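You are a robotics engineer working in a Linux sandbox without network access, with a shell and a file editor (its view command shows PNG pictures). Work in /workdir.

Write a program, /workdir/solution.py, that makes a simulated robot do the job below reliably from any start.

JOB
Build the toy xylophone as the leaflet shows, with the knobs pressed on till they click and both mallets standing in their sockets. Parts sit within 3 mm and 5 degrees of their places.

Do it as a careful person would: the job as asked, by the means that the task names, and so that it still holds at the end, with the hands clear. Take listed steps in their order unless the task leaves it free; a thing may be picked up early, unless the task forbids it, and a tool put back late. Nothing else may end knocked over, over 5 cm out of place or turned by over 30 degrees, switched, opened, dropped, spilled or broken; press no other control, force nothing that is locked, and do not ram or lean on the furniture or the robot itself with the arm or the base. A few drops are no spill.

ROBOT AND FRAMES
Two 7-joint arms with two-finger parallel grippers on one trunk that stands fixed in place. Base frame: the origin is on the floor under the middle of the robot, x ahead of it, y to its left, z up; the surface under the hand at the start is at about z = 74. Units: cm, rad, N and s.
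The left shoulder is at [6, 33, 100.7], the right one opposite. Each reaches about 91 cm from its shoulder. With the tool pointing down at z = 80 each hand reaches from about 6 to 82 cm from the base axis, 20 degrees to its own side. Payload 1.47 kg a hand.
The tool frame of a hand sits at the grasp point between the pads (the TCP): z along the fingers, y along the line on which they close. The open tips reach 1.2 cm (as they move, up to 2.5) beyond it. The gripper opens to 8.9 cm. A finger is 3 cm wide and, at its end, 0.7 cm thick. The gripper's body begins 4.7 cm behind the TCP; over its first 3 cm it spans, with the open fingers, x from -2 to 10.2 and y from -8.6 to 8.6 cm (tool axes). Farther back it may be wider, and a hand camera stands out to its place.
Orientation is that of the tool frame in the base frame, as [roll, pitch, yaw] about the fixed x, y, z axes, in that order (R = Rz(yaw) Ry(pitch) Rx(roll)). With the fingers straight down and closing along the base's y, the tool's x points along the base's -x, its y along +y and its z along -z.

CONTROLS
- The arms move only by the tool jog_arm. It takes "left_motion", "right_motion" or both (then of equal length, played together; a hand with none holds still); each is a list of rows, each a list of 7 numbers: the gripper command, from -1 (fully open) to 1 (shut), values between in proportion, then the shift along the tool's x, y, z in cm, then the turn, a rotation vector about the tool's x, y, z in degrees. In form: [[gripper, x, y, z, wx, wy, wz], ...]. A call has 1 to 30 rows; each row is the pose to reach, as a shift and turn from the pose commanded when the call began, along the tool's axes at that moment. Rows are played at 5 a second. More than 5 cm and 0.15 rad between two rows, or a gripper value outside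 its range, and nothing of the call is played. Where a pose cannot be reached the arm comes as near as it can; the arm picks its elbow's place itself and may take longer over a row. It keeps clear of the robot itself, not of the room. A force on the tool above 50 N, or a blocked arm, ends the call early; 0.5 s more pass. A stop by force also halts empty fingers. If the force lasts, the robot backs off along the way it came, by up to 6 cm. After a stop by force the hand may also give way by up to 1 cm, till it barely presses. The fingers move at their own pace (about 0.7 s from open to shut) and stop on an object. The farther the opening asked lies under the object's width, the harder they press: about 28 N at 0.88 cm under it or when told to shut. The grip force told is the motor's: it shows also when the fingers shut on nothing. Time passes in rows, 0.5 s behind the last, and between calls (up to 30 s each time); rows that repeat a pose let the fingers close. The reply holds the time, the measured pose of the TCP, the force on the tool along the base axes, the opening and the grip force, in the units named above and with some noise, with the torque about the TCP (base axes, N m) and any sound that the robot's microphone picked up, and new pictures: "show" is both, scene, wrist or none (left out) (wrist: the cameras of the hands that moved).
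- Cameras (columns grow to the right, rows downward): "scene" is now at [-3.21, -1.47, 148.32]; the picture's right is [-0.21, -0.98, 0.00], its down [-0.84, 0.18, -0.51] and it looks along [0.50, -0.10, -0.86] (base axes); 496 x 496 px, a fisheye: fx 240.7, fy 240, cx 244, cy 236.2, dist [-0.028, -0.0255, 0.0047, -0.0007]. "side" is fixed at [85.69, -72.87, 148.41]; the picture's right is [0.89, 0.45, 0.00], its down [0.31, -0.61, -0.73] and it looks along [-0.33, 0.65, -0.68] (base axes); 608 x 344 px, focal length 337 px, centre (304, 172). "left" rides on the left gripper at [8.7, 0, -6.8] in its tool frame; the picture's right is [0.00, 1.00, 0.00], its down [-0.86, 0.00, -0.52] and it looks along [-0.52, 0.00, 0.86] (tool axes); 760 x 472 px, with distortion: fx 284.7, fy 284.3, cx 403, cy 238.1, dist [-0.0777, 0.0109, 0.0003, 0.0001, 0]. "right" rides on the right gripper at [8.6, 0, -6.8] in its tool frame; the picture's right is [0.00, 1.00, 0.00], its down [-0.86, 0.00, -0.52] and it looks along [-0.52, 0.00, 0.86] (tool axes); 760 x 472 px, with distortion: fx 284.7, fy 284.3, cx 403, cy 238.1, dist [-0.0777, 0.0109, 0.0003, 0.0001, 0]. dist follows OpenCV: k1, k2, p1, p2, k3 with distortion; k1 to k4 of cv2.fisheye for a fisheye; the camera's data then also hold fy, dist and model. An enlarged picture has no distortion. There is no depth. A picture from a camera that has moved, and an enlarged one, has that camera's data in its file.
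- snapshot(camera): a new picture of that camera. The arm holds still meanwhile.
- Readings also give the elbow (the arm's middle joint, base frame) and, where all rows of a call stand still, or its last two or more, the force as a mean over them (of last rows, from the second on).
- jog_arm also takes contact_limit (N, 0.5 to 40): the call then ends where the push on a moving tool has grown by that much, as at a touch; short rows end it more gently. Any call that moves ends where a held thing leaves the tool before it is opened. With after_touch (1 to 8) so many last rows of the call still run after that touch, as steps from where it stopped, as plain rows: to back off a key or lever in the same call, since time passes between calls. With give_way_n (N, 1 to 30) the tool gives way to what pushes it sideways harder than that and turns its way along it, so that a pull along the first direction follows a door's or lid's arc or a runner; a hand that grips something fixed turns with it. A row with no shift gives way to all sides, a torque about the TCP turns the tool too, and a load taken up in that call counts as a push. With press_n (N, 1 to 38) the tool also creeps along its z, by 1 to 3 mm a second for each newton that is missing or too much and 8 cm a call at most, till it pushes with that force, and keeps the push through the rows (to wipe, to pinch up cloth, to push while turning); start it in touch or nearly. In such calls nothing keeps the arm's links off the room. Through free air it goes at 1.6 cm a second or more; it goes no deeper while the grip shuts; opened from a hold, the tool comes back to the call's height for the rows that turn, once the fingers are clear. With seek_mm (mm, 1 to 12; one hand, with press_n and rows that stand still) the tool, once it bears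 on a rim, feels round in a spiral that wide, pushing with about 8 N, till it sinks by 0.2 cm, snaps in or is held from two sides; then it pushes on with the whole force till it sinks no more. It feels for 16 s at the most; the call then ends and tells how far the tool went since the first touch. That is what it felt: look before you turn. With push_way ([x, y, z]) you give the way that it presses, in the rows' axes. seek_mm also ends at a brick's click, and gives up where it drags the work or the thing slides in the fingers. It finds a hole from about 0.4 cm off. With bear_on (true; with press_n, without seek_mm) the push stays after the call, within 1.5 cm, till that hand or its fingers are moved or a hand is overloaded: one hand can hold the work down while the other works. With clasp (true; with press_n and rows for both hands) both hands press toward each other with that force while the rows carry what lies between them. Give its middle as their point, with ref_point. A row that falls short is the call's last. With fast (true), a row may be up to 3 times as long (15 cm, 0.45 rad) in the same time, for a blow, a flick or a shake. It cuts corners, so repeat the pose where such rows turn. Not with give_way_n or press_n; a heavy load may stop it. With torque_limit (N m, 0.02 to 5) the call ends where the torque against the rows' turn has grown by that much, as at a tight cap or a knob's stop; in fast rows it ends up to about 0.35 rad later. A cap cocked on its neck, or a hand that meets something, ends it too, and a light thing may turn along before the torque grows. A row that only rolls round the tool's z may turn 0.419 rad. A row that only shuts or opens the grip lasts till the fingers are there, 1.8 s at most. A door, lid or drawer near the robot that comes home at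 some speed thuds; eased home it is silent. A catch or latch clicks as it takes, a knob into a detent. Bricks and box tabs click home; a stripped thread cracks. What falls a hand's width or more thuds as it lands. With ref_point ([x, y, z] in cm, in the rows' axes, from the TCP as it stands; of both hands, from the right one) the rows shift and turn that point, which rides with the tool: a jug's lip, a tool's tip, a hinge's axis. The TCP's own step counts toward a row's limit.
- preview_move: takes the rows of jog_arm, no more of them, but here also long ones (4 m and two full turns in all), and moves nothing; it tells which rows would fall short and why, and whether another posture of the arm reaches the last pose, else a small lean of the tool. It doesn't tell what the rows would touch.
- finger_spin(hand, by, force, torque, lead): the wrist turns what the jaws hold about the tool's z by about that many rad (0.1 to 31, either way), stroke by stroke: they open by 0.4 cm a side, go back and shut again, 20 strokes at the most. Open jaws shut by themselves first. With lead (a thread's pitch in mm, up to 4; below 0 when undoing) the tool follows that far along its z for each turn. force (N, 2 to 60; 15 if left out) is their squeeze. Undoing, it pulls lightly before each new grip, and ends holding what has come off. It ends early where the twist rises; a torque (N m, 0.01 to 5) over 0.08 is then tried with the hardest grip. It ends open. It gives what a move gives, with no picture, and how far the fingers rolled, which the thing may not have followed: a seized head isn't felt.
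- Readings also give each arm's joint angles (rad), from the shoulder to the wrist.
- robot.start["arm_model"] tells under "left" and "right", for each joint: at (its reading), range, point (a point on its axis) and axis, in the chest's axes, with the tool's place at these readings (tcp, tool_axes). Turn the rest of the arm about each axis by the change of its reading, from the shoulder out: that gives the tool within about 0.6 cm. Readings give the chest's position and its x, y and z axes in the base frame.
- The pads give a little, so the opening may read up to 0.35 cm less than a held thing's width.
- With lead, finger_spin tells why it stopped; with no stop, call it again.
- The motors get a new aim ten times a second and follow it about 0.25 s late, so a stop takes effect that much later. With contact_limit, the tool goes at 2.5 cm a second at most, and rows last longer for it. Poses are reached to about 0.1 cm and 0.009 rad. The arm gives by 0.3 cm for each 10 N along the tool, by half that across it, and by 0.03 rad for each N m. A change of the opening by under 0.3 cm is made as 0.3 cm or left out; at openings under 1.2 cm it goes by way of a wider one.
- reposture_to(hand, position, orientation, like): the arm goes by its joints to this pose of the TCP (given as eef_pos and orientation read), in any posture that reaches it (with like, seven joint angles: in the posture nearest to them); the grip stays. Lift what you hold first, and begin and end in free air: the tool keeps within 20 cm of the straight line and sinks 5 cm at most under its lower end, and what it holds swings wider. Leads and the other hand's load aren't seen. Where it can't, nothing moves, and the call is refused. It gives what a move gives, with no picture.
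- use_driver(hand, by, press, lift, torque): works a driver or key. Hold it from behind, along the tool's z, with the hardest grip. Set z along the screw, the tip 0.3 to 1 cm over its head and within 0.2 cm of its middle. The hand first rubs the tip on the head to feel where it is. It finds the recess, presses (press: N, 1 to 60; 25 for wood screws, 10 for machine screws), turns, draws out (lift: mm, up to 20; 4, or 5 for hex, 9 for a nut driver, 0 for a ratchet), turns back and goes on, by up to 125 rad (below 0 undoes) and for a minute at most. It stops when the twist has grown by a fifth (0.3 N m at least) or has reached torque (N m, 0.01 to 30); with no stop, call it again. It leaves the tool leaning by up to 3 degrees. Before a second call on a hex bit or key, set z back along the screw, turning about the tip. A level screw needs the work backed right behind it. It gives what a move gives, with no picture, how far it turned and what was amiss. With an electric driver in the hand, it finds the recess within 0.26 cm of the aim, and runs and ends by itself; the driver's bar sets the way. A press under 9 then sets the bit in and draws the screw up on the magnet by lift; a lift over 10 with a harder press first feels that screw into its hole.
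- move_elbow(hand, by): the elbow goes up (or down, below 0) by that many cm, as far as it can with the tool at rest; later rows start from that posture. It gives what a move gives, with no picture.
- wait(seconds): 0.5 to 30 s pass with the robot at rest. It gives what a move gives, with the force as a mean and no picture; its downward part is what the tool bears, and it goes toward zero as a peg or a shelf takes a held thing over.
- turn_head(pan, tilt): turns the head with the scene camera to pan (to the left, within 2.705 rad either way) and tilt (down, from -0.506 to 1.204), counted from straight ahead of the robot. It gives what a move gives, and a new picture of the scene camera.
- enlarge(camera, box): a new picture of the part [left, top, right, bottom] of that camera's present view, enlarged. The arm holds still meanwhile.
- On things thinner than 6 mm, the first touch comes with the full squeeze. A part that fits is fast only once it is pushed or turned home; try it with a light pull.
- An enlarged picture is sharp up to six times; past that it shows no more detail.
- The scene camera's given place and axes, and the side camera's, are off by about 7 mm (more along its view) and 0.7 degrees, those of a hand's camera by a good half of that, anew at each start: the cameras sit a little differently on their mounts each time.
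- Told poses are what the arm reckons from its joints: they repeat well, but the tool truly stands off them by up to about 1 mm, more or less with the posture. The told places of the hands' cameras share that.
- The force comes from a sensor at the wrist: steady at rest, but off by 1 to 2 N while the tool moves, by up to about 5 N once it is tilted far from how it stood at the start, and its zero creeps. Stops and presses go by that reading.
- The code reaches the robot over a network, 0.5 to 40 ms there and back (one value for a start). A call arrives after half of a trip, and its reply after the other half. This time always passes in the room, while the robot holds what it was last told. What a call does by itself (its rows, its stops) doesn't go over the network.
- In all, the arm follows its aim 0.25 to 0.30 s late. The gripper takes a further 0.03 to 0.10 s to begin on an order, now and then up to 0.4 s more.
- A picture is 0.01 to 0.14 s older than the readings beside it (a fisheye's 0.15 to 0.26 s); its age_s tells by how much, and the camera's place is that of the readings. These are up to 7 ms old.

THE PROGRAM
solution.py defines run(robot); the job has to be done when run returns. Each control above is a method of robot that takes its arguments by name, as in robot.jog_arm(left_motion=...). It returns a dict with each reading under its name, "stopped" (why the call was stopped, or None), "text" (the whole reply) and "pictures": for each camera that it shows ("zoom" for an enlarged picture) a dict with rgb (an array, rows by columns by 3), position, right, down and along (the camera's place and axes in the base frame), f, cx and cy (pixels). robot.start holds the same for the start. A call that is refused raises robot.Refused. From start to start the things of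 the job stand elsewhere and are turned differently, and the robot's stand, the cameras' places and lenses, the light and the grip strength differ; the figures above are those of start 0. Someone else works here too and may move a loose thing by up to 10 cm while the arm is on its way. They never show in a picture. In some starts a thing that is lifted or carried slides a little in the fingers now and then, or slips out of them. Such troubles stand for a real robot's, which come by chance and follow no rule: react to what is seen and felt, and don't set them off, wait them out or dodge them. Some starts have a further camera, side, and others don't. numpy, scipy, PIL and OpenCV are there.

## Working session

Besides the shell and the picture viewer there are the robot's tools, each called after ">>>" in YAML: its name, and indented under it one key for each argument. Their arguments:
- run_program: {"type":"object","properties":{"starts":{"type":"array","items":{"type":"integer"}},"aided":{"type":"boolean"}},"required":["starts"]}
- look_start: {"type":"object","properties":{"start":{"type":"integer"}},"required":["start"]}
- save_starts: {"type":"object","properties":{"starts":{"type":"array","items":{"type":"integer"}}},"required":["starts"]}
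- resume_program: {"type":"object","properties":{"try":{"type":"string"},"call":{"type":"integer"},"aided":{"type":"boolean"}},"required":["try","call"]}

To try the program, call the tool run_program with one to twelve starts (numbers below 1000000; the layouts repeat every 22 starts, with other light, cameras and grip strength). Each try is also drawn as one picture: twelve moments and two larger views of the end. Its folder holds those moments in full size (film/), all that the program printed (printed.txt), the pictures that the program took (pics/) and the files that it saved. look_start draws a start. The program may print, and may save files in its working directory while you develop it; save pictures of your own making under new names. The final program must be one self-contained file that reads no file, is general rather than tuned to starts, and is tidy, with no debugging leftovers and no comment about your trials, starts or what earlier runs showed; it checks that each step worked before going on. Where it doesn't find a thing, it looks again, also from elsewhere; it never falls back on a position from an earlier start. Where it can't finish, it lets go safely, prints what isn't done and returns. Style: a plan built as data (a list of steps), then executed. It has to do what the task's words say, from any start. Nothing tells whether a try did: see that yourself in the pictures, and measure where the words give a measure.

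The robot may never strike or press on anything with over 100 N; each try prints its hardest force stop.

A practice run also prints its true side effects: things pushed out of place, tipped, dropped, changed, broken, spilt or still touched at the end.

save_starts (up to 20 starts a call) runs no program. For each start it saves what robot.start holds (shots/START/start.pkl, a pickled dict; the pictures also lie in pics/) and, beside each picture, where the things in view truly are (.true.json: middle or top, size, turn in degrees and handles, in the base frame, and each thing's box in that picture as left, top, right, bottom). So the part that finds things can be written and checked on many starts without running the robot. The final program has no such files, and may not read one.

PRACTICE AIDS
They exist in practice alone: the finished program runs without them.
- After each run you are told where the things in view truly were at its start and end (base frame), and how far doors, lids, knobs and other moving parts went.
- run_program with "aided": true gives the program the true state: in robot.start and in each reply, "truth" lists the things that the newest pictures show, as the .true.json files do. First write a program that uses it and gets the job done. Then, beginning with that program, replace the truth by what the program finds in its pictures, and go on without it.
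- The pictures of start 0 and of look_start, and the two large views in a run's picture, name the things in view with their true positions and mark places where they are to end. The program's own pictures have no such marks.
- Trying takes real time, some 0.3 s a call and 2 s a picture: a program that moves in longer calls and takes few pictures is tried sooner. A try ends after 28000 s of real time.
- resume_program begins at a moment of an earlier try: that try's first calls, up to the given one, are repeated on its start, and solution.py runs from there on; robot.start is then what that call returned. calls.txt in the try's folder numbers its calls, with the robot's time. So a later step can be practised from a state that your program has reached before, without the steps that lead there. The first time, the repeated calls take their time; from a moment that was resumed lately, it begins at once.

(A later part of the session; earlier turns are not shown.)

```bash
cd /workdir && ls && ls dev src runs | head -100 && cat dev/build.sh && wc -l src/*.py
```

```text
dev
pics
runs
shots
solution.py
src
start0
dev:
a.png
arm_tmp.py
armv.py
armv2.py
b.png
ba1.py
build.sh
ed.py
final_v1.py
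gain.py
handm.py
hooks.py
iktest.py
leaf.py
lib0.py
load.py
measure.py
mk151.py
mkheld.py
mkold.py
mkresume.py
mkworlds.py
mont.py
ortho0.py
ortho1.py
run_151.py
run_a.py
run_b.py
run_drop.py
run_drop2.py
run_mallet.py
run_press.py
run_survey.py
run_t.py
sheet.py
sheet0.png
sheet1.png
slides.py
t1.py
t1.txt
t10.py
t151.py
t2.py
t2.txt
t27.py
t3.py
t4.py
t5.py
tbias.py
tdbg.py
tfind.py
thard.py
theld.py
tplan.py
tresc.py
tstock.py
tswell.py
v.py
viz.py
world.py
worlds

runs:
003_start0
004_start0
005_start0
006_start0
007_start0
007_start3
008_start0
008_start1
008_start10
008_start2
008_start3
008_start4
008_start5
008_start6
008_start7
008_start8
008_start9
009_start0
010_start0
010_start1
011_start1
011_start11
011_start12
011_start13
011_start15
011_start16
011_start18
011_start20
012_start11
012_start13
012_start3
013_start0
013_start1
013_start10
013_start14
013_start16
#!/bin/bash
# dev build: build.sh dev/run_x.py ; final: build.sh final
cd /workdir
if [ "$1" = final ]; then cat src/*.py | grep -v '#dbg$' > solution.py; else cat src/*.py dev/hooks.py $1 > solution.py; fi
python3 -m py_compile solution.py && wc -l solution.py; rm -rf __pycache__
   126 src/00_head.py
    84 src/10_solid.py
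   237 src/20_kit.py
   131 src/30_view.py
   174 src/35_match.py
   214 src/40_find.py
   291 src/50_arm.py
   246 src/70_scene.py
   317 src/75_plan.py
   244 src/80_skill.py
    65 src/90_run.py
  2129 total
```

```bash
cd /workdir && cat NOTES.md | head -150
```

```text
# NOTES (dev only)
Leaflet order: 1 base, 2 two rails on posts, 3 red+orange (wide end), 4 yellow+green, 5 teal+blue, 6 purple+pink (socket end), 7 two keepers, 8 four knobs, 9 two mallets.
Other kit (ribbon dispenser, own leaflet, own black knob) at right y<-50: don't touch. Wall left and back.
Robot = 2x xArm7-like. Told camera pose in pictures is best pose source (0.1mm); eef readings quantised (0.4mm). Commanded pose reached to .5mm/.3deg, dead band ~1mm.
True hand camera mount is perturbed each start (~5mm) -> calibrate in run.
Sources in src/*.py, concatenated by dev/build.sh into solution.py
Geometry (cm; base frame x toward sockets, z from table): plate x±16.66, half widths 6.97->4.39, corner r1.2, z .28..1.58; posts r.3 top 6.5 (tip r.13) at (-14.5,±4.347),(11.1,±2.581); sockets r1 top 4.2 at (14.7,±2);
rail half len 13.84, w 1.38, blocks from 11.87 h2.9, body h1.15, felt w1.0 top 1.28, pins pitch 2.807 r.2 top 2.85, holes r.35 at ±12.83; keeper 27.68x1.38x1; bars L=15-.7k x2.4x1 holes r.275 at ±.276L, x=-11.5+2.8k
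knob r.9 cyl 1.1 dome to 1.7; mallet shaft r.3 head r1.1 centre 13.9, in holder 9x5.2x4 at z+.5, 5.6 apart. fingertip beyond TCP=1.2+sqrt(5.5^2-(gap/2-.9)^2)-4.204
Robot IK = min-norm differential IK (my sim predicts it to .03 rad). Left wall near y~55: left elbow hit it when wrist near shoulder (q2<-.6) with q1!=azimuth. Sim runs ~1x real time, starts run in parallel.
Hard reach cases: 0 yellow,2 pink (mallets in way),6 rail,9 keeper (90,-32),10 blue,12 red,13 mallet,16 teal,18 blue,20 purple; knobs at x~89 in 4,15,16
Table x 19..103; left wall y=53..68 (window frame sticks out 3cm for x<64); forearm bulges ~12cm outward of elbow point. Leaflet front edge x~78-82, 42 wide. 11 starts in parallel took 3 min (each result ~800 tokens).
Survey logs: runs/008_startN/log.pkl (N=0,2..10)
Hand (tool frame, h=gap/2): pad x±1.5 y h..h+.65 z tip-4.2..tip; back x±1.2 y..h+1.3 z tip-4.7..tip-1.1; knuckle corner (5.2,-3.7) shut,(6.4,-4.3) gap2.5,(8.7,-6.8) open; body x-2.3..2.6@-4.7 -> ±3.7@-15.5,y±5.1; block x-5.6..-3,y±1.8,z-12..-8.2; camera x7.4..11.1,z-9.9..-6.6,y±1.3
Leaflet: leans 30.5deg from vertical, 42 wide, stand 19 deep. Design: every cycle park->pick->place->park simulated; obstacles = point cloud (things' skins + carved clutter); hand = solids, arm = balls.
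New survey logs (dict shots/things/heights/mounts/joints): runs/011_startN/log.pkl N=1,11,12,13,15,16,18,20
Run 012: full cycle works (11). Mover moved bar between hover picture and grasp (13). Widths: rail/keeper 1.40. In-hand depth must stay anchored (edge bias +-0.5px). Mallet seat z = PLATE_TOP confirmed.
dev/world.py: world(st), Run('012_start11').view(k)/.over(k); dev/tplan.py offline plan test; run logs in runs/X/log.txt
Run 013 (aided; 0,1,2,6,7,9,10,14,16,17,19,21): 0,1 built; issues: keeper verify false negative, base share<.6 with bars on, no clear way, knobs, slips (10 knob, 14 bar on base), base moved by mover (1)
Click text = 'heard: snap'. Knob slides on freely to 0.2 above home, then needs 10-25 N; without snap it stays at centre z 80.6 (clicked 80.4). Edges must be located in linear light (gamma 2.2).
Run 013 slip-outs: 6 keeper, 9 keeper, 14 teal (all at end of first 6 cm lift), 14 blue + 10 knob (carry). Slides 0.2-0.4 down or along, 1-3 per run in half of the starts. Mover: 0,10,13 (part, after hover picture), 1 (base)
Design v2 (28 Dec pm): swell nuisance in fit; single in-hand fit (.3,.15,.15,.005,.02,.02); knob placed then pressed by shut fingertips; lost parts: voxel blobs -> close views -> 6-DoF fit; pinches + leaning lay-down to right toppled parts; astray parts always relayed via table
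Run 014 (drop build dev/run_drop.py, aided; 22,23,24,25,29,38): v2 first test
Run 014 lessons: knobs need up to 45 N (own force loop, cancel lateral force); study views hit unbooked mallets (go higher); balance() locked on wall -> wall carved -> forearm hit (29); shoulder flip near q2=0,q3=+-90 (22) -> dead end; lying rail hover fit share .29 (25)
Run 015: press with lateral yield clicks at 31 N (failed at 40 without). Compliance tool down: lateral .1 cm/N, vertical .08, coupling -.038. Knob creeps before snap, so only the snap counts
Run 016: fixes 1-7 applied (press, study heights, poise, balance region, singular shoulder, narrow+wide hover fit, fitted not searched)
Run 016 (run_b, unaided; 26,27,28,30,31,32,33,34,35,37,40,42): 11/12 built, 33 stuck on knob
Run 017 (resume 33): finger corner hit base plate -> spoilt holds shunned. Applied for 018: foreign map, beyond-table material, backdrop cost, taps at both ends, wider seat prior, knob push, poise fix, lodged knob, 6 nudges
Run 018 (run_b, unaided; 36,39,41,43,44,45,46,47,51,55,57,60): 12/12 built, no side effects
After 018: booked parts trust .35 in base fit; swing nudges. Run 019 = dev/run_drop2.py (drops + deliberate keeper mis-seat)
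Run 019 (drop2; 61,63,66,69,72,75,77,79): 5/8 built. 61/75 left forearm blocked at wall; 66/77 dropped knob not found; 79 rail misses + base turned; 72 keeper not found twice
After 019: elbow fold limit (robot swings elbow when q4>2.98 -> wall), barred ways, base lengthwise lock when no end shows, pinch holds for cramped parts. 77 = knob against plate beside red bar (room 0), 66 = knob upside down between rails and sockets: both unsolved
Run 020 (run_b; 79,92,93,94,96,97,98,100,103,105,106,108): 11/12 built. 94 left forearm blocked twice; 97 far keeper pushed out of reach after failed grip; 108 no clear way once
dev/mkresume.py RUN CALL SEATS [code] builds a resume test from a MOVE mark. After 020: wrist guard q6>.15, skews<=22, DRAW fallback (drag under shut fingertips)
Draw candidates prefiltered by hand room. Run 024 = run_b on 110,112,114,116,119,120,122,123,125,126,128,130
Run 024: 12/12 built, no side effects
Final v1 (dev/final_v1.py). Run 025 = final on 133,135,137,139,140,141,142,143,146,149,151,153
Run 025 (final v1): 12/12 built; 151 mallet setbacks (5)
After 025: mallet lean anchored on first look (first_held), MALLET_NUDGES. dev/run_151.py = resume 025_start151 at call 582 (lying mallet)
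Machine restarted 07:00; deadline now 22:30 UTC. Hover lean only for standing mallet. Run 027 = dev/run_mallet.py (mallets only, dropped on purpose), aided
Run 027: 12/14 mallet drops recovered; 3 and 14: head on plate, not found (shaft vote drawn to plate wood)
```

```bash
cd /workdir && cat src/70_scene.py src/75_plan.py
```

```text
# ---------------------------------------------------------------- the workplace

SURVEY_PLACES = ((58, 33), (77, 33), (73, 5), (53, 5))
SURVEY_SHIFTS = ((0, 0), (-6, 7), (-14, -5), (2, -7))
STUDY_SHIFTS = ((-12, 0), (-3, 11), (2, 0), (-3, -11))
WORK_AREA = np.arange(22, 101, 0.6), np.arange(-62, 66, 0.6)


class Workplace:
    """The two arms, and what is known of the table."""

    def __init__(self, robot):
        self.arms = [Arm(robot, side) for side in ("left", "right")]
        self.things, self.base, self.seated, self.barred, self.flaws = [], None, [], [], []
        self.clutter, self.clutter_points = Clutter(), np.zeros((0, 3))
        self.foreign = self.clutter

    def scene(self, *without):
        return [(thing.pose, thing.solids) for thing in self.things if thing not in without]

    def obstacles(self, arm, *without):
        return Obstacles(np.concatenate(
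            [self.clutter_points] + [other.skin() for other in self.arms if other is not arm]
            + [thing.skin for thing in self.things if thing not in without]))

    def travel(self, arm, goal, held=None, load=()):
        """Takes a hand through free air; `load` is the bulk of what it holds.

        An empty hand is not sent twice along a way on which it was stopped."""
        start = arm.aim
        if any(akin(A, start) and akin(B, goal) for A, B in self.barred):
            raise NoWay(f"the {arm.side} arm was stopped on this way before")
        solids = hand_solids(max(arm.gap, arm.opening)) + CAMERA_BODY + list(load)
        obstacles = self.obstacles(arm, held)
        for care in (1, 0.6, 0.2):
            if rows := obstacles.route(arm.chain, arm.joints, start, goal, solids, care)[0]:
                if care < 1: log("  care", care)  #dbg
                if not arm.play(rows):
                    self.barred += [(start, goal)] * (held is None)
                    reason = arm.reply["stopped"] or "a pose was out of reach"
                    raise Trouble(f"the {arm.side} arm was stopped: {reason}")
                return
        raise NoWay(f"the {arm.side} arm finds no clear way")

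    def park(self, arm, swivel=0.0):
        """Takes an arm to its place of rest, by its joints if the hand finds no way."""
        joints, solids = arm.chain.posture(arm.rest, swivel), hand_solids(arm.gap) + CAMERA_BODY
        if apart(arm.aim, arm.rest)[0] > 1:
            with contextlib.suppress(NoWay):
                self.travel(arm, arm.rest)
        while np.abs(joints - arm.joints).max() > 0.05:
            way = self.obstacles(arm).swing(arm.chain, arm.joints, joints, solids)
            if len(way) != 1 or arm.aim[2, 3] < 109: log("  swing", arm.side, len(way), arm.joints, arm.aim[:3, 3])  #dbg
            if way or arm.aim[2, 3] > arm.rest[2, 3] - 1:
                for posture in way or [joints]:
                    arm.take_posture(posture)
                return
            self.travel(arm, arm.chain.drawn_in(shifted(arm.aim, (-1, 0, 3))))

    def look_down(self, arm, x, y, heights=(112,)):
        """A picture straight down, with the fingers shut out of the way; none if out of reach."""
        T = tool((0, 0, 0), 0, 31 * DEG)
        arm.opening = 0.0
        for z in heights:
            with contextlib.suppress(NoWay):
                self.travel(arm, arm.chain.drawn_in(shifted(T, (x, y, z) - (T @ CAMERA)[:3, 3])))
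                return [arm.look()]
        return []

    def calibrate(self, arm, views):
        """Finds how the camera sits on the hand, from three pictures of the base."""
        found = detect(views, BASE, BASE.solids)
        if not found:
            return False
        centre, close = found[0].place, []
        bearing = np.arctan2(*(centre - arm.chain.shoulder)[1::-1])
        arm.opening = OPEN
        for yaw in bearing + arm.chain.outward * np.array([105, 0, -105]) * DEG:
            aside = 3 * np.array([np.cos(yaw), np.sin(yaw)])
            self.travel(arm, arm.chain.drawn_in(tool((*centre[:2] + aside, TABLE_Z + 20), yaw)))
            close.append(arm.look())
        base = resting(found[0].pose, BASE.solids, (3, 3, 0.01, 0.001, 0.001, 0.3))
        mount = Estimate(np.eye(4), [0.5] * 3 + [0.005] * 3)
        fit(close, [base], [], (20, 12, 6, 3, 2), mount)
        log("mount", arm.side, twist(mount.pose) * [1, 1, 1, 57.3, 57.3, 57.3], base.pose[:3, 3], yaw_of(base.pose) / DEG, base.share)  #dbg
        views += close
        if base.share > 0.8:
            arm.mount = mount.pose
        for view in views:
            view.pose = view.told @ arm.mount
        return base.share > 0.8

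    def map(self, views):
        self.clutter = Clutter()
        for view in views:
            self.clutter.carve(view)
        for thing in self.things:
            self.clutter.erase(thing)
        self.clutter_points = self.clutter.points()

    def look_round(self, arm, attempt):
        """Pictures of an arm's side of the table, from other places at each attempt."""
        dx, dy = SURVEY_SHIFTS[attempt % len(SURVEY_SHIFTS)]
        return [view for x, y in SURVEY_PLACES
                for view in self.look_down(arm, x + dx, arm.chain.outward * (y + dy))]

    def take_stock(self, views):
        """Finds the base and all that stands upright on the table."""
        known, self.things = self.things, []
        for kind in (BASE, LEAFLET, HOLDER, *PARTS):
            if not self.missing(kind):
                continue
            solids = self.base.solids if kind is BASE and self.base else list(kind.solids)
            self.things += detect(
                views, kind, solids, self.things,
                [thing.pose for thing in known if thing.kind is kind and thing.tidy],
                [(self.base.pose @ seat, kind.solids) for seated, seat in self.seated
                 if seated is kind])[:self.missing(kind)]
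            if not self.things:
                self.things = known
                raise Trouble("the base was not found")
            self.base = self.things[0]
        log("stock", [k.name for k in (BASE, LEAFLET, HOLDER, *PARTS) if self.missing(k)], "base", self.base.share, [(t.kind.name, t.place[:2].round(1)) for t in self.things if known and not any(o.kind is t.kind and norm(o.place - t.place) < 1 for o in known)])  #dbg

    def get_ready(self):
        """Calibrates both cameras and takes stock."""
        views = []
        for arm in self.arms:
            arm.take_posture(arm.chain.posture(arm.rest))
        for arm in self.arms:
            own = [arm.look()]
            for attempt in range(len(SURVEY_SHIFTS)):
                self.clutter_points = np.zeros((0, 3))
                own += self.look_round(arm, attempt)
                self.map(views + own)
                if self.calibrate(arm, own):
                    break
            else:
                raise Trouble("the base was not found")
            self.park(arm)
            views += own
        self.take_stock(views)
        self.map(views)
        self.foreign = self.clutter

    def sight_base(self, views, *parts, without=()):
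        """Fits the base anew, and with it the estimates of some parts; gives its seen pose.

        Where neither of its ends shows, it is taken not to have moved lengthwise."""
        base = self.base
        for lengthwise in (1, 0.01):
            seen = Estimate(base.pose, (lengthwise, 1, 0.1, 0.003, 0.003, 0.05), base.solids)
            fit(views, [*parts, seen], self.scene(base, *without), WIDE_SEARCH)
            log("  base", seen.share, seen.change[:3], seen.doubt[0])  #dbg
            if seen.doubt[0] < 0.08 or abs(seen.change[1]) > 0.6:
                break
        if seen.share < BASE.proof:
            raise Trouble("the base is not where it was")
        base.pose = upright(*seen.pose[:2, 3], TABLE_Z, yaw_of(seen.pose))
        return seen.pose

    def find(self, views, kind, poses):
        """Locates a part; where other things stood from the first, it takes more to believe it."""
        merit, T = locate(views, kind, self.scene(), poses)
        return merit - 0.2 * self.foreign.covers(apply(T, kind.bulk.centre)), T

    def study(self, kind, guess, survey):
        """Looks at a part from all round, to locate it better."""
        place = apply(guess, kind.bulk.centre)
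        arm = self.arms[int(place[1] < 0)]
        heights = np.array([98, 104]) + 0.55 * kind.bounds[1, 2]
        close = [view for dx, dy in STUDY_SHIFTS
                 for view in self.look_down(arm, place[0] + dx, place[1] + dy, heights)]
        self.park(arm)
        if close and self.base.solids[0].distance(apply(inv(self.base.pose), place)) < 8:
            with contextlib.suppress(Trouble):
                self.sight_base(close)
        views = nearest(close + survey, place)
        around = [at + np.arange(-3, 3, 0.3) for at in place[:2]]
        place = (suspects(views, kind, self.scene(), *around) + [place])[0]
        return self.find(views, kind, [guess, *attitudes(views, kind, self.scene(), place)])

    def search(self, step, survey, guesses):
        """Looks for the missing parts of a step on the table and on the xylophone."""
        kind, studied = step.kind, []
        fitted = [Thing(kind, self.base.pose @ seat, []) for seated, seat in self.seated
                  if seated is kind]
        starts = [(apply(T, kind.bulk.centre), [T]) for T in guesses + self.free_seats(step)]
        starts += [(place, attitudes(nearest(survey, place), kind, self.scene(), place))
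                   for place in suspects(survey, kind, self.scene(), *WORK_AREA)]
        leads = [self.find(nearest(survey, place), kind, poses) for place, poses in starts if poses]
        leads.sort(key=lambda lead: -lead[0])
        log(" leads", *[f"{m:.2f}@{apply(T, kind.bulk.centre).round(0)}" for m, T in leads[:8]])  #dbg
        for merit, T in leads:
            if not self.missing(kind) or merit < 0.3 or len(studied) > kind.count:
                break
            rough = Thing(kind, T, kind.solids)
            if not rough.among(studied + self.things + fitted):
                studied.append(rough)
                merit, T = self.study(kind, T, survey)
                thing = Thing(kind, T, kind.solids)
                log(" study", rough.place, "merit", merit, thing.place, "tilt", np.arccos(min(1, T[2, 2])) / DEG, "yaw", yaw_of(T) / DEG, "tidy", thing.tidy, true_of(kind, thing.place))  #dbg
                if merit > kind.proof and not thing.among(self.things + fitted):
                    self.things.append(thing)

    def look_again(self, step, attempt, doubted=None):
        """Looks the table over anew; of this step's parts it trusts only those that lie as before.

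        Other things that it misses are still kept clear of."""
        survey = []
        for arm in self.arms:
            self.park(arm)
        for arm in self.arms:
            survey += [arm.look(), *self.look_round(arm, attempt)]
            self.park(arm)
        known = list(self.things)
        trusted = [thing for thing in known if thing.tidy and thing is not doubted]
        self.take_stock(survey)
        unsure = [thing for thing in self.things
                  if thing.kind is step.kind and not thing.among(trusted)]
        self.things = [thing for thing in self.things if thing not in unsure]
        for thing in [thing for thing in known if not thing.among(self.things + unsure)]:
            if self.missing(thing.kind):
                (unsure if thing.kind is step.kind else self.things).append(thing)
        self.map(survey)
        if self.missing(step.kind):
            self.search(step, survey, [thing.pose for thing in unsure])
            self.map(survey)

    def missing(self, kind):
        """How many things of a kind are neither fitted nor found."""
        return (kind.count - sum(thing.kind is kind for thing in self.things)
                - sum(seated is kind for seated, _ in self.seated))

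    def free_seats(self, step):
        """The poses of the seats of a step that are still empty."""
        return [self.base.pose @ seat for seat in step.seats if not any(
            kind is step.kind and norm((seat - taken)[:3, 3]) < 1 for kind, taken in self.seated)]

    def book(self, thing, seat):
        """From now on a part belongs to the base, though it sits there with some play."""
        self.things.remove(thing)
        self.seated.append((thing.kind, seat))
        self.base.solids += [solid.moved(seat, trust=0.35) for solid in thing.solids]


# ---------------------------------------------------------------- choosing a way to carry a part

HOVER = 6.0                 # the distance from which the hand looks at a part before it takes it
SIGHT = 3.0                 # the height over its posts at which a part is first lined up
SWIVELS = (0.0, 0.35, 0.7, -0.35)
SLACKS = (1.4, 0.8)         # how much wider than a part the fingers open to take it
RELEASE_SLACK = 0.7
LEAST_ROOM = 0.15
EASY = 9.0                  # a move that costs more is better made by way of a bare spot


@dataclass
class Hold:
    """How the hand takes a part: poses of the tool in the frame of the part.

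    A skewed hand turns the part as it shuts, from the pose `before` to the pose `after`."""
    cost: float
    before: np.ndarray
    after: np.ndarray
    width: float            # between the pads, once they are shut
    span: float             # between the pads, as they meet the part
    slants: tuple = (0, 1)  # the hand may come and go straight up (0), or aslant as it points (1)


def top_hold(kind, cost, offset, pitch, roll=0.0, skew=0.0, slants=Hold.slants):
    """A hold on the sides of an upright part."""
    tip, half = tip_of(kind.width), kind.width / 2
    T = pose(turn=(roll, 0, 0)) @ tool((0, 0, 0), 0, pitch)
    pad = apply(T, grid(np.linspace(-1.5, 1.5, 16), [0], np.linspace(tip - 4.2, tip, 22)))
    lowest = kind.grip[0] if not roll else 0.1 + (half + 0.68) * abs(np.sin(roll))
    lift = lowest - pad[:, 2].min()
    patch = pad[pad[:, 2] + lift < kind.grip[1]]
    T = shifted(T, (*-patch.mean(0)[:2], lift))
    span = kind.width / np.cos(skew) + (np.ptp(patch[:, 0]) + 0.4) * abs(np.tan(skew))
    return Hold(cost, upright(offset, 0, 0, skew) @ T, pose((offset, 0, 0)) @ T, kind.width, span,
                slants)


def square_holds(kind):
    """Holds that are true enough to seat a part, and in which the camera sees an end of it."""
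    holds = [top_hold(kind, 0.25 * rank + 0.6 * (pitch / 15) ** 2, offset, pitch * DEG, slants=(0,))
             for rank, offset in enumerate(kind.offsets) for pitch in (0, 10, 20, 30, 40)]
    ends = [(s * (kind.bounds[1, 0] - 0.4), 0, kind.bounds[1, 2]) for s in SIDES]
    return [hold for hold in holds if kind.round or any(
        -0.8 < down / ahead < 0.6 for _, down, ahead in apply(inv(hold.after @ CAMERA), ends))]


def rough_holds(kind, dice=None):
    """Holds that will do to fetch a part from a far or cramped place; dice scatter them.

    A skewed pad whose edge slopes too little would climb onto the part instead of turning it."""
    holds = []
    rolls = (0,) if kind.round else (0, 10, -10, 18, -18)[:5 if kind.width < 2 else 3]
    skews = (0,) if kind.round else (0, 12, -12, 22, -22)
    for angles in itertools.product(range(-20, 61, 10), rolls, skews):
        pitch, roll, skew = angles + (dice.uniform(-5, 5, 3) if dice else np.zeros(3))
        slope = min(abs(pitch), 90 - pitch)
        if slope > 13 and abs(np.sin(skew * DEG)) > 0.72 * np.tan(slope * DEG):
            continue
        reach = max(kind.bounds[1, 0] - 1.1 - kind.width / 2 * abs(np.tan(skew * DEG)), 0)
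        cost = (pitch / 35) ** 2 + abs(roll) / 4 + (abs(skew) / 10) ** 1.3
        holds += [top_hold(kind, cost + abs(offset) / 4, offset, *np.radians([pitch, roll, skew]))
                  for offset in np.linspace(-reach, reach, 2 * int(reach / 1.5) + 1)]
    return holds


def pinch_holds(pinch, pitches=range(0, 360, 15), sideways=(0, -0.6, 0.6, -1.1, 1.1)):
    """Holds for a toppled part, which may lie near the edge or the end of the pads."""
    width = pinch.width
    return [Hold(abs(aside) + 3 * (0.8 - depth), T, T, width, width)
            for place, pitch, aside, depth in itertools.product(
                pinch.places, pitches, sideways, (0.8, 0.5))
            for T in [place @ tool((0, 0, 0), 0, pitch * DEG)
                      @ pose((aside, 0, depth - tip_of(width)))]]


def touch_holds(thing):
    """Ways to set an edge of the shut fingertips just over a part, however it lies."""
    kind, holds = thing.kind, []
    top = apply(thing.pose, kind.bulk.points)[:, 2].max() + 0.4
    for x, y, _ in [thing.place] if kind is KNOB else apply(thing.pose, kind.spine(9, 1.0)):
        for yaw, pitch in itertools.product(range(0, 360, 15), (0, 20, 40, 50, 60, 66)):
            edge = pose((1.5 * (pitch > 0), 0, -tip_of(0)))
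            T = inv(thing.pose) @ tool((x, y, top), yaw * DEG, pitch * DEG) @ edge
            holds.append(Hold(norm(thing.place[:2] - (x, y)) / 2, T, T, 0.0, 0.0))
    return holds


@dataclass
class Move:
    """A way to carry a thing from the pose `start` to the pose `goal`."""
    cost: float
    arm: Arm
    hold: Hold
    thing: Thing
    start: np.ndarray
    opening: float
    goal: np.ndarray = None
    step: Step = None
    swivel: float = 0.0
    slant: float = 0.0

    def pick(self, back=0.0):
        """The pose of the tool as it takes the part, or so far back on its way there."""
        T = self.start @ self.hold.before
        return shifted(T, back * unit(UP - self.slant * T[:3, 2]))

    @property
    def place(self):
        return raised(self.goal @ self.hold.after, self.step.drop)


def withdrawn(T, step):
    """Where the tool goes after it has let go of a part at the pose T."""
    if step is LAY_DOWN:
        return T @ pose((0, 0, -SIGHT))
    return raised(T, step.lead + SIGHT - step.drop)


def hand_cost(arm, obstacles, T, opening):
    """How awkward and how cramped a pose of the hand is; infinite where it is impossible.

    It costs extra if the camera would not see the fingertips against the table."""
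    if not -0.75 < T[2, 0] < 0.97 or abs(T[2, 1]) > -1.15 * T[2, 2]:
        return np.inf
    strain = max(arm.chain.strain(T), arm.chain.strain(raised(T, HOVER)))
    if strain == np.inf:
        return strain
    room = obstacles.room(T, hand_solids(opening) + CAMERA_BODY)
    backdrop = apply(T, -1.6 * CAMERA[:3, 3])
    cost = strain + 1 + T[2, 2] + (backdrop[0] < TABLE_EDGE + 1)
    return cost + 1.2 / room if room > LEAST_ROOM else np.inf


class Planner:
    """Finds moves that the arms can make without touching anything, as things stand now.

    It shuns the holds of spoilt moves, and after several setbacks it tries less handy ones."""

    def __init__(self, workplace, setbacks=0, spoilt=()):
        self.arms, self.spoilt = workplace.arms, [move.pick() for move in spoilt]
        self.obstacles = functools.lru_cache(maxsize=None)(workplace.obstacles)
        self.dice, self.whim = np.random.default_rng(setbacks), np.clip(setbacks - 1, 0, 3)

    def picks(self, arm, hold, things):
        """The ways to take one of the things with this hold."""
        obstacles = self.obstacles(arm)
        for thing in things:
            for T in thing.kind.alike(thing.pose):
                cost, opening = min(
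                    (hand_cost(arm, obstacles, T @ hold.before, hold.span + slack) - slack,
                     hold.span + slack) for slack in SLACKS)
                if cost < np.inf and not any(akin(T @ hold.before, U) for U in self.spoilt):
                    cost += hold.cost + self.whim * self.dice.random()
                    yield Move(cost, arm, hold, thing, T, opening)

    def places(self, arm, hold, things, goals, step):
        """The goals at which a part, so held, can be let go, with their costs."""
        obstacles = self.obstacles(arm, *[thing for thing in things if not thing.tidy])
        costs = [(hand_cost(arm, obstacles, raised(T @ hold.after, step.drop),
                            hold.width + RELEASE_SLACK), T) for T in goals]
        return sorted((place for place in costs if place[0] < np.inf), key=lambda place: place[0])

    def moves(self, things, holds, goals, step):
        """Moves whose two ends are possible, the easiest first."""
        groups = [list(self.picks(arm, hold, things)) for arm in self.arms for hold in holds]
        groups = sorted(filter(None, groups), key=lambda picks: min(pick.cost for pick in picks))
        ends = ((picks, places) for picks in groups[:400]
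                if (places := self.places(picks[0].arm, picks[0].hold, things, goals, step)))
        moves = [replace(pick, goal=goal, step=step,
                         cost=pick.cost + cost + 0.01 * norm(goal[:3, 3] - pick.thing.place))
                 for picks, places in itertools.islice(ends, 40)
                 for cost, goal in places[:40] for pick in picks]
        return sorted(moves, key=lambda move: move.cost)

    def rehearse(self, move):
        """Goes through a move in thought and sets its details; tells the pose at which it fails."""
        arm, chain, hold, step = move.arm, move.arm.chain, move.hold, move.step
        pick, place = move.pick(), move.place
        above, away = raised(place, step.lead + SIGHT - step.drop), withdrawn(place, step)
        wide = hand_solids(move.opening) + CAMERA_BODY
        narrow = hand_solids(hold.width + RELEASE_SLACK) + CAMERA_BODY
        load = [move.thing.kind.bulk.moved(inv(hold.after))]
        before, after = self.obstacles(arm), self.obstacles(arm, move.thing)
        room = 0.3 if hold.span > hold.width else min(after.room(move.pick(0.1), load) - 0.1, 0.3)
        blame = pick
        for move.slant, move.swivel in itertools.product(hold.slants, SWIVELS):
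            lift = [move.pick(back) for back in (0.4, 0.8, 1.5, 2.5, 4, HOVER)]
            if any(before.room(T, wide) < LEAST_ROOM or after.room(T, load) < room for T in lift):
                continue
            hover = lift[-1]
            q = before.reach(chain, chain.posture(arm.rest, move.swivel), arm.rest, hover, wide)
            q = before.drive(chain, q, [hover, pick, hover], wide, LEAST_ROOM)
            blame = blame if q is None else place
            q = after.reach(chain, q, hover, above, narrow + load)
            q = after.drive(chain, q, [above, place, away], narrow, LEAST_ROOM)
            if after.reach(chain, q, away, arm.rest, narrow) is not None:
                return None
        return blame

    def best(self, things, holds, goals, step):
        """The easiest move that takes one of the things to one of the goals, or None."""
        failed = []
        for move in self.moves(things, holds, goals, step)[:3000]:
            if not any(arm is move.arm and (akin(T, move.pick()) or akin(T, move.place))
                       for arm, T in failed):
                failed.append((move.arm, self.rehearse(move)))
                if failed[-1][1] is None:
                    return move
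                if len(failed) > 40:
                    break
        return None

    def spots(self, things, holds, seats, step, lean=0.0):
        """Bare places on the table from which a part, lying so, is easily brought to a seat."""
        kind = step.kind
        ways = [(hold.cost + cost, arm, hold) for arm in self.arms for hold in holds
                for cost, _ in self.places(arm, hold, things, seats, step)[:1]]
        yaws = np.arange(12 if lean else 1 if kind.round else 6) * np.pi / 6
        spots = [upright(x, y, TABLE_Z, yaw) @ kind.tipped(lean)
                 for x, y, yaw in grid(np.arange(30, 72, 5), np.arange(-42, 43, 6), yaws)]
        spine = kind.spine(15)
        for _, arm, hold in sorted(ways, key=lambda way: way[0])[:6]:
            obstacles = self.obstacles(arm)
            good = [T for T in spots if apply(T, spine)[:, 0].min() > 25
                    and obstacles.tree.query(apply(T, spine))[0].min() > kind.width / 2 + 2.5
                    and min(hand_cost(arm, obstacles, U @ hold.before, hold.width + SLACKS[0])
                            for U in kind.alike(T)[::max(kind.turns // 6, 1)]) < 1.8 + 2 * lean]
            if good:
                return good
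        return []

    def rescue(self, thing, seats, step):
        """A move that brings a fallen part nearer to standing upright on a bare spot.

        A mallet goes into its socket from a spot on which it lies the right way."""
        kind = thing.kind
        if kind is MALLET:
            holds = pinch_holds(kind.pinch, (-30, -45), (1.1,))
            if move := self.best([thing], holds, seats, step):
                return move
            spots = self.spots([thing], holds, seats, step, kind.pinch.leans[0] * DEG)[::7]
            return (self.best([thing], pinch_holds(kind.pinch), spots, LAY_DOWN)
                    or self.best([thing], pinch_holds(SHAFT_PINCH), spots, LAY_DOWN))
        spots = self.spots([thing], square_holds(kind), seats, step)
        spots.sort(key=lambda T: norm(T[:3, 3] - thing.place))
        spots = [T for spot in spots[::len(spots) // 12 + 1]
                 for T in kind.alike(spot)[::max(kind.turns // 6, 1)]]
        ways = [] if thing.toppled else [(rough_holds(kind), 0)]
        for holds, lean in ways + [(pinch_holds(kind.pinch), lean) for lean in kind.pinch.leans]:
            goals = [T @ kind.tipped(s * lean * DEG) for T in spots for s in SIDES]
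            if move := self.best([thing], holds, goals, LAY_DOWN):
                return move
        return None

    def slides(self, thing):
        """Clear level ways along which a part gets easier to grip, with the cost that is left."""
        kind, others = thing.kind, [self.obstacles(arm, thing) for arm in self.arms]
        holds = sorted(rough_holds(kind), key=lambda hold: hold.cost)[:150]
        room = min(others[0].room(raised(thing.pose, 0.2), [kind.bulk]) - 0.1, 1.0)
        for yaw in np.arange(0, 360, 20) * DEG:
            for length in range(1, 15):
                way = length * spun(yaw)[:3, 0]
                T = shifted(thing.pose, way)
                if (others[0].room(raised(T, 0.2), [kind.bulk]) < room
                        or apply(T, kind.bulk.points)[:, 0].min() < TABLE_EDGE + 5):
                    break
                if length % 3 == 2:
                    yield way, 0.15 * length + min(
                        hold.cost + hand_cost(arm, obstacles, U @ hold.before, hold.span + 1)
                        for arm, obstacles in zip(self.arms, others) for hold in holds
                        for U in kind.alike(T)[::max(kind.turns // 6, 1)])

    def draw(self, thing):
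        """A move that draws a part which cannot be gripped over the table, under the fingertips."""
        if thing.kind.foot(thing.pose) > TABLE_Z + 0.3:
            return None
        ways = sorted(self.slides(thing), key=lambda slide: slide[1])[:12]
        start, solids = thing.pose, hand_solids(0.0) + CAMERA_BODY
        moves = [Move(cost + rest, arm, hold, thing, start, 0.0, shifted(start, way), DRAW)
                 for hold in touch_holds(thing) for arm in self.arms
                 for cost in [hold.cost + self.whim * self.dice.random()
                              + hand_cost(arm, self.obstacles(arm), start @ hold.before, 0.0)]
                 for way, rest in ways if cost + rest < np.inf]
        clear = ((move, slide) for move in sorted(moves, key=lambda move: move.cost)
                 for slide in [[blend(move.pick(), move.place, s) for s in np.linspace(0, 1, 6)]]
                 if all(self.obstacles(move.arm, thing).room(T, solids) > LEAST_ROOM
                        for T in slide))
        for move, slide in itertools.islice(clear, 60):
            arm, chain, away = move.arm, move.arm.chain, raised(move.place, HOVER)
            before, after = self.obstacles(arm), self.obstacles(arm, thing)
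            for move.swivel in SWIVELS:
                q = chain.posture(arm.rest, move.swivel)
                q = before.reach(chain, q, arm.rest, move.pick(HOVER), solids)
                q = after.drive(chain, q, [move.pick(HOVER), *slide, away], solids, LEAST_ROOM)
                if after.reach(chain, q, away, arm.rest, solids) is not None:
                    return move
        return None

    def choose(self, things, seats, step):
        """The next move: a part to its seat, or else to a spot from which that is easier."""
        kind, holds = step.kind, square_holds(step.kind)
        seats = [T for seat in seats for T in kind.alike(seat)]
        for thing in things:
            if not thing.tidy and (move := self.rescue(thing, seats, step)):
                return move
        tidy = [thing for thing in things if thing.tidy]
        direct = self.best(tidy, holds, seats, step)
        fresh = [thing for thing in tidy if not (direct and thing.fetched)]
        if fresh and kind is not MALLET and (direct is None or direct.cost > EASY):
            spots = [T for spot in self.spots(fresh, holds, seats, step) for T in kind.alike(spot)]
            for dice in [None] + [self.dice] * 3 * (direct is None):
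                if move := self.best(fresh, rough_holds(kind, dice), spots, LAY_DOWN):
                    return move
        return direct or next(filter(None, map(self.draw, things)), None)
```

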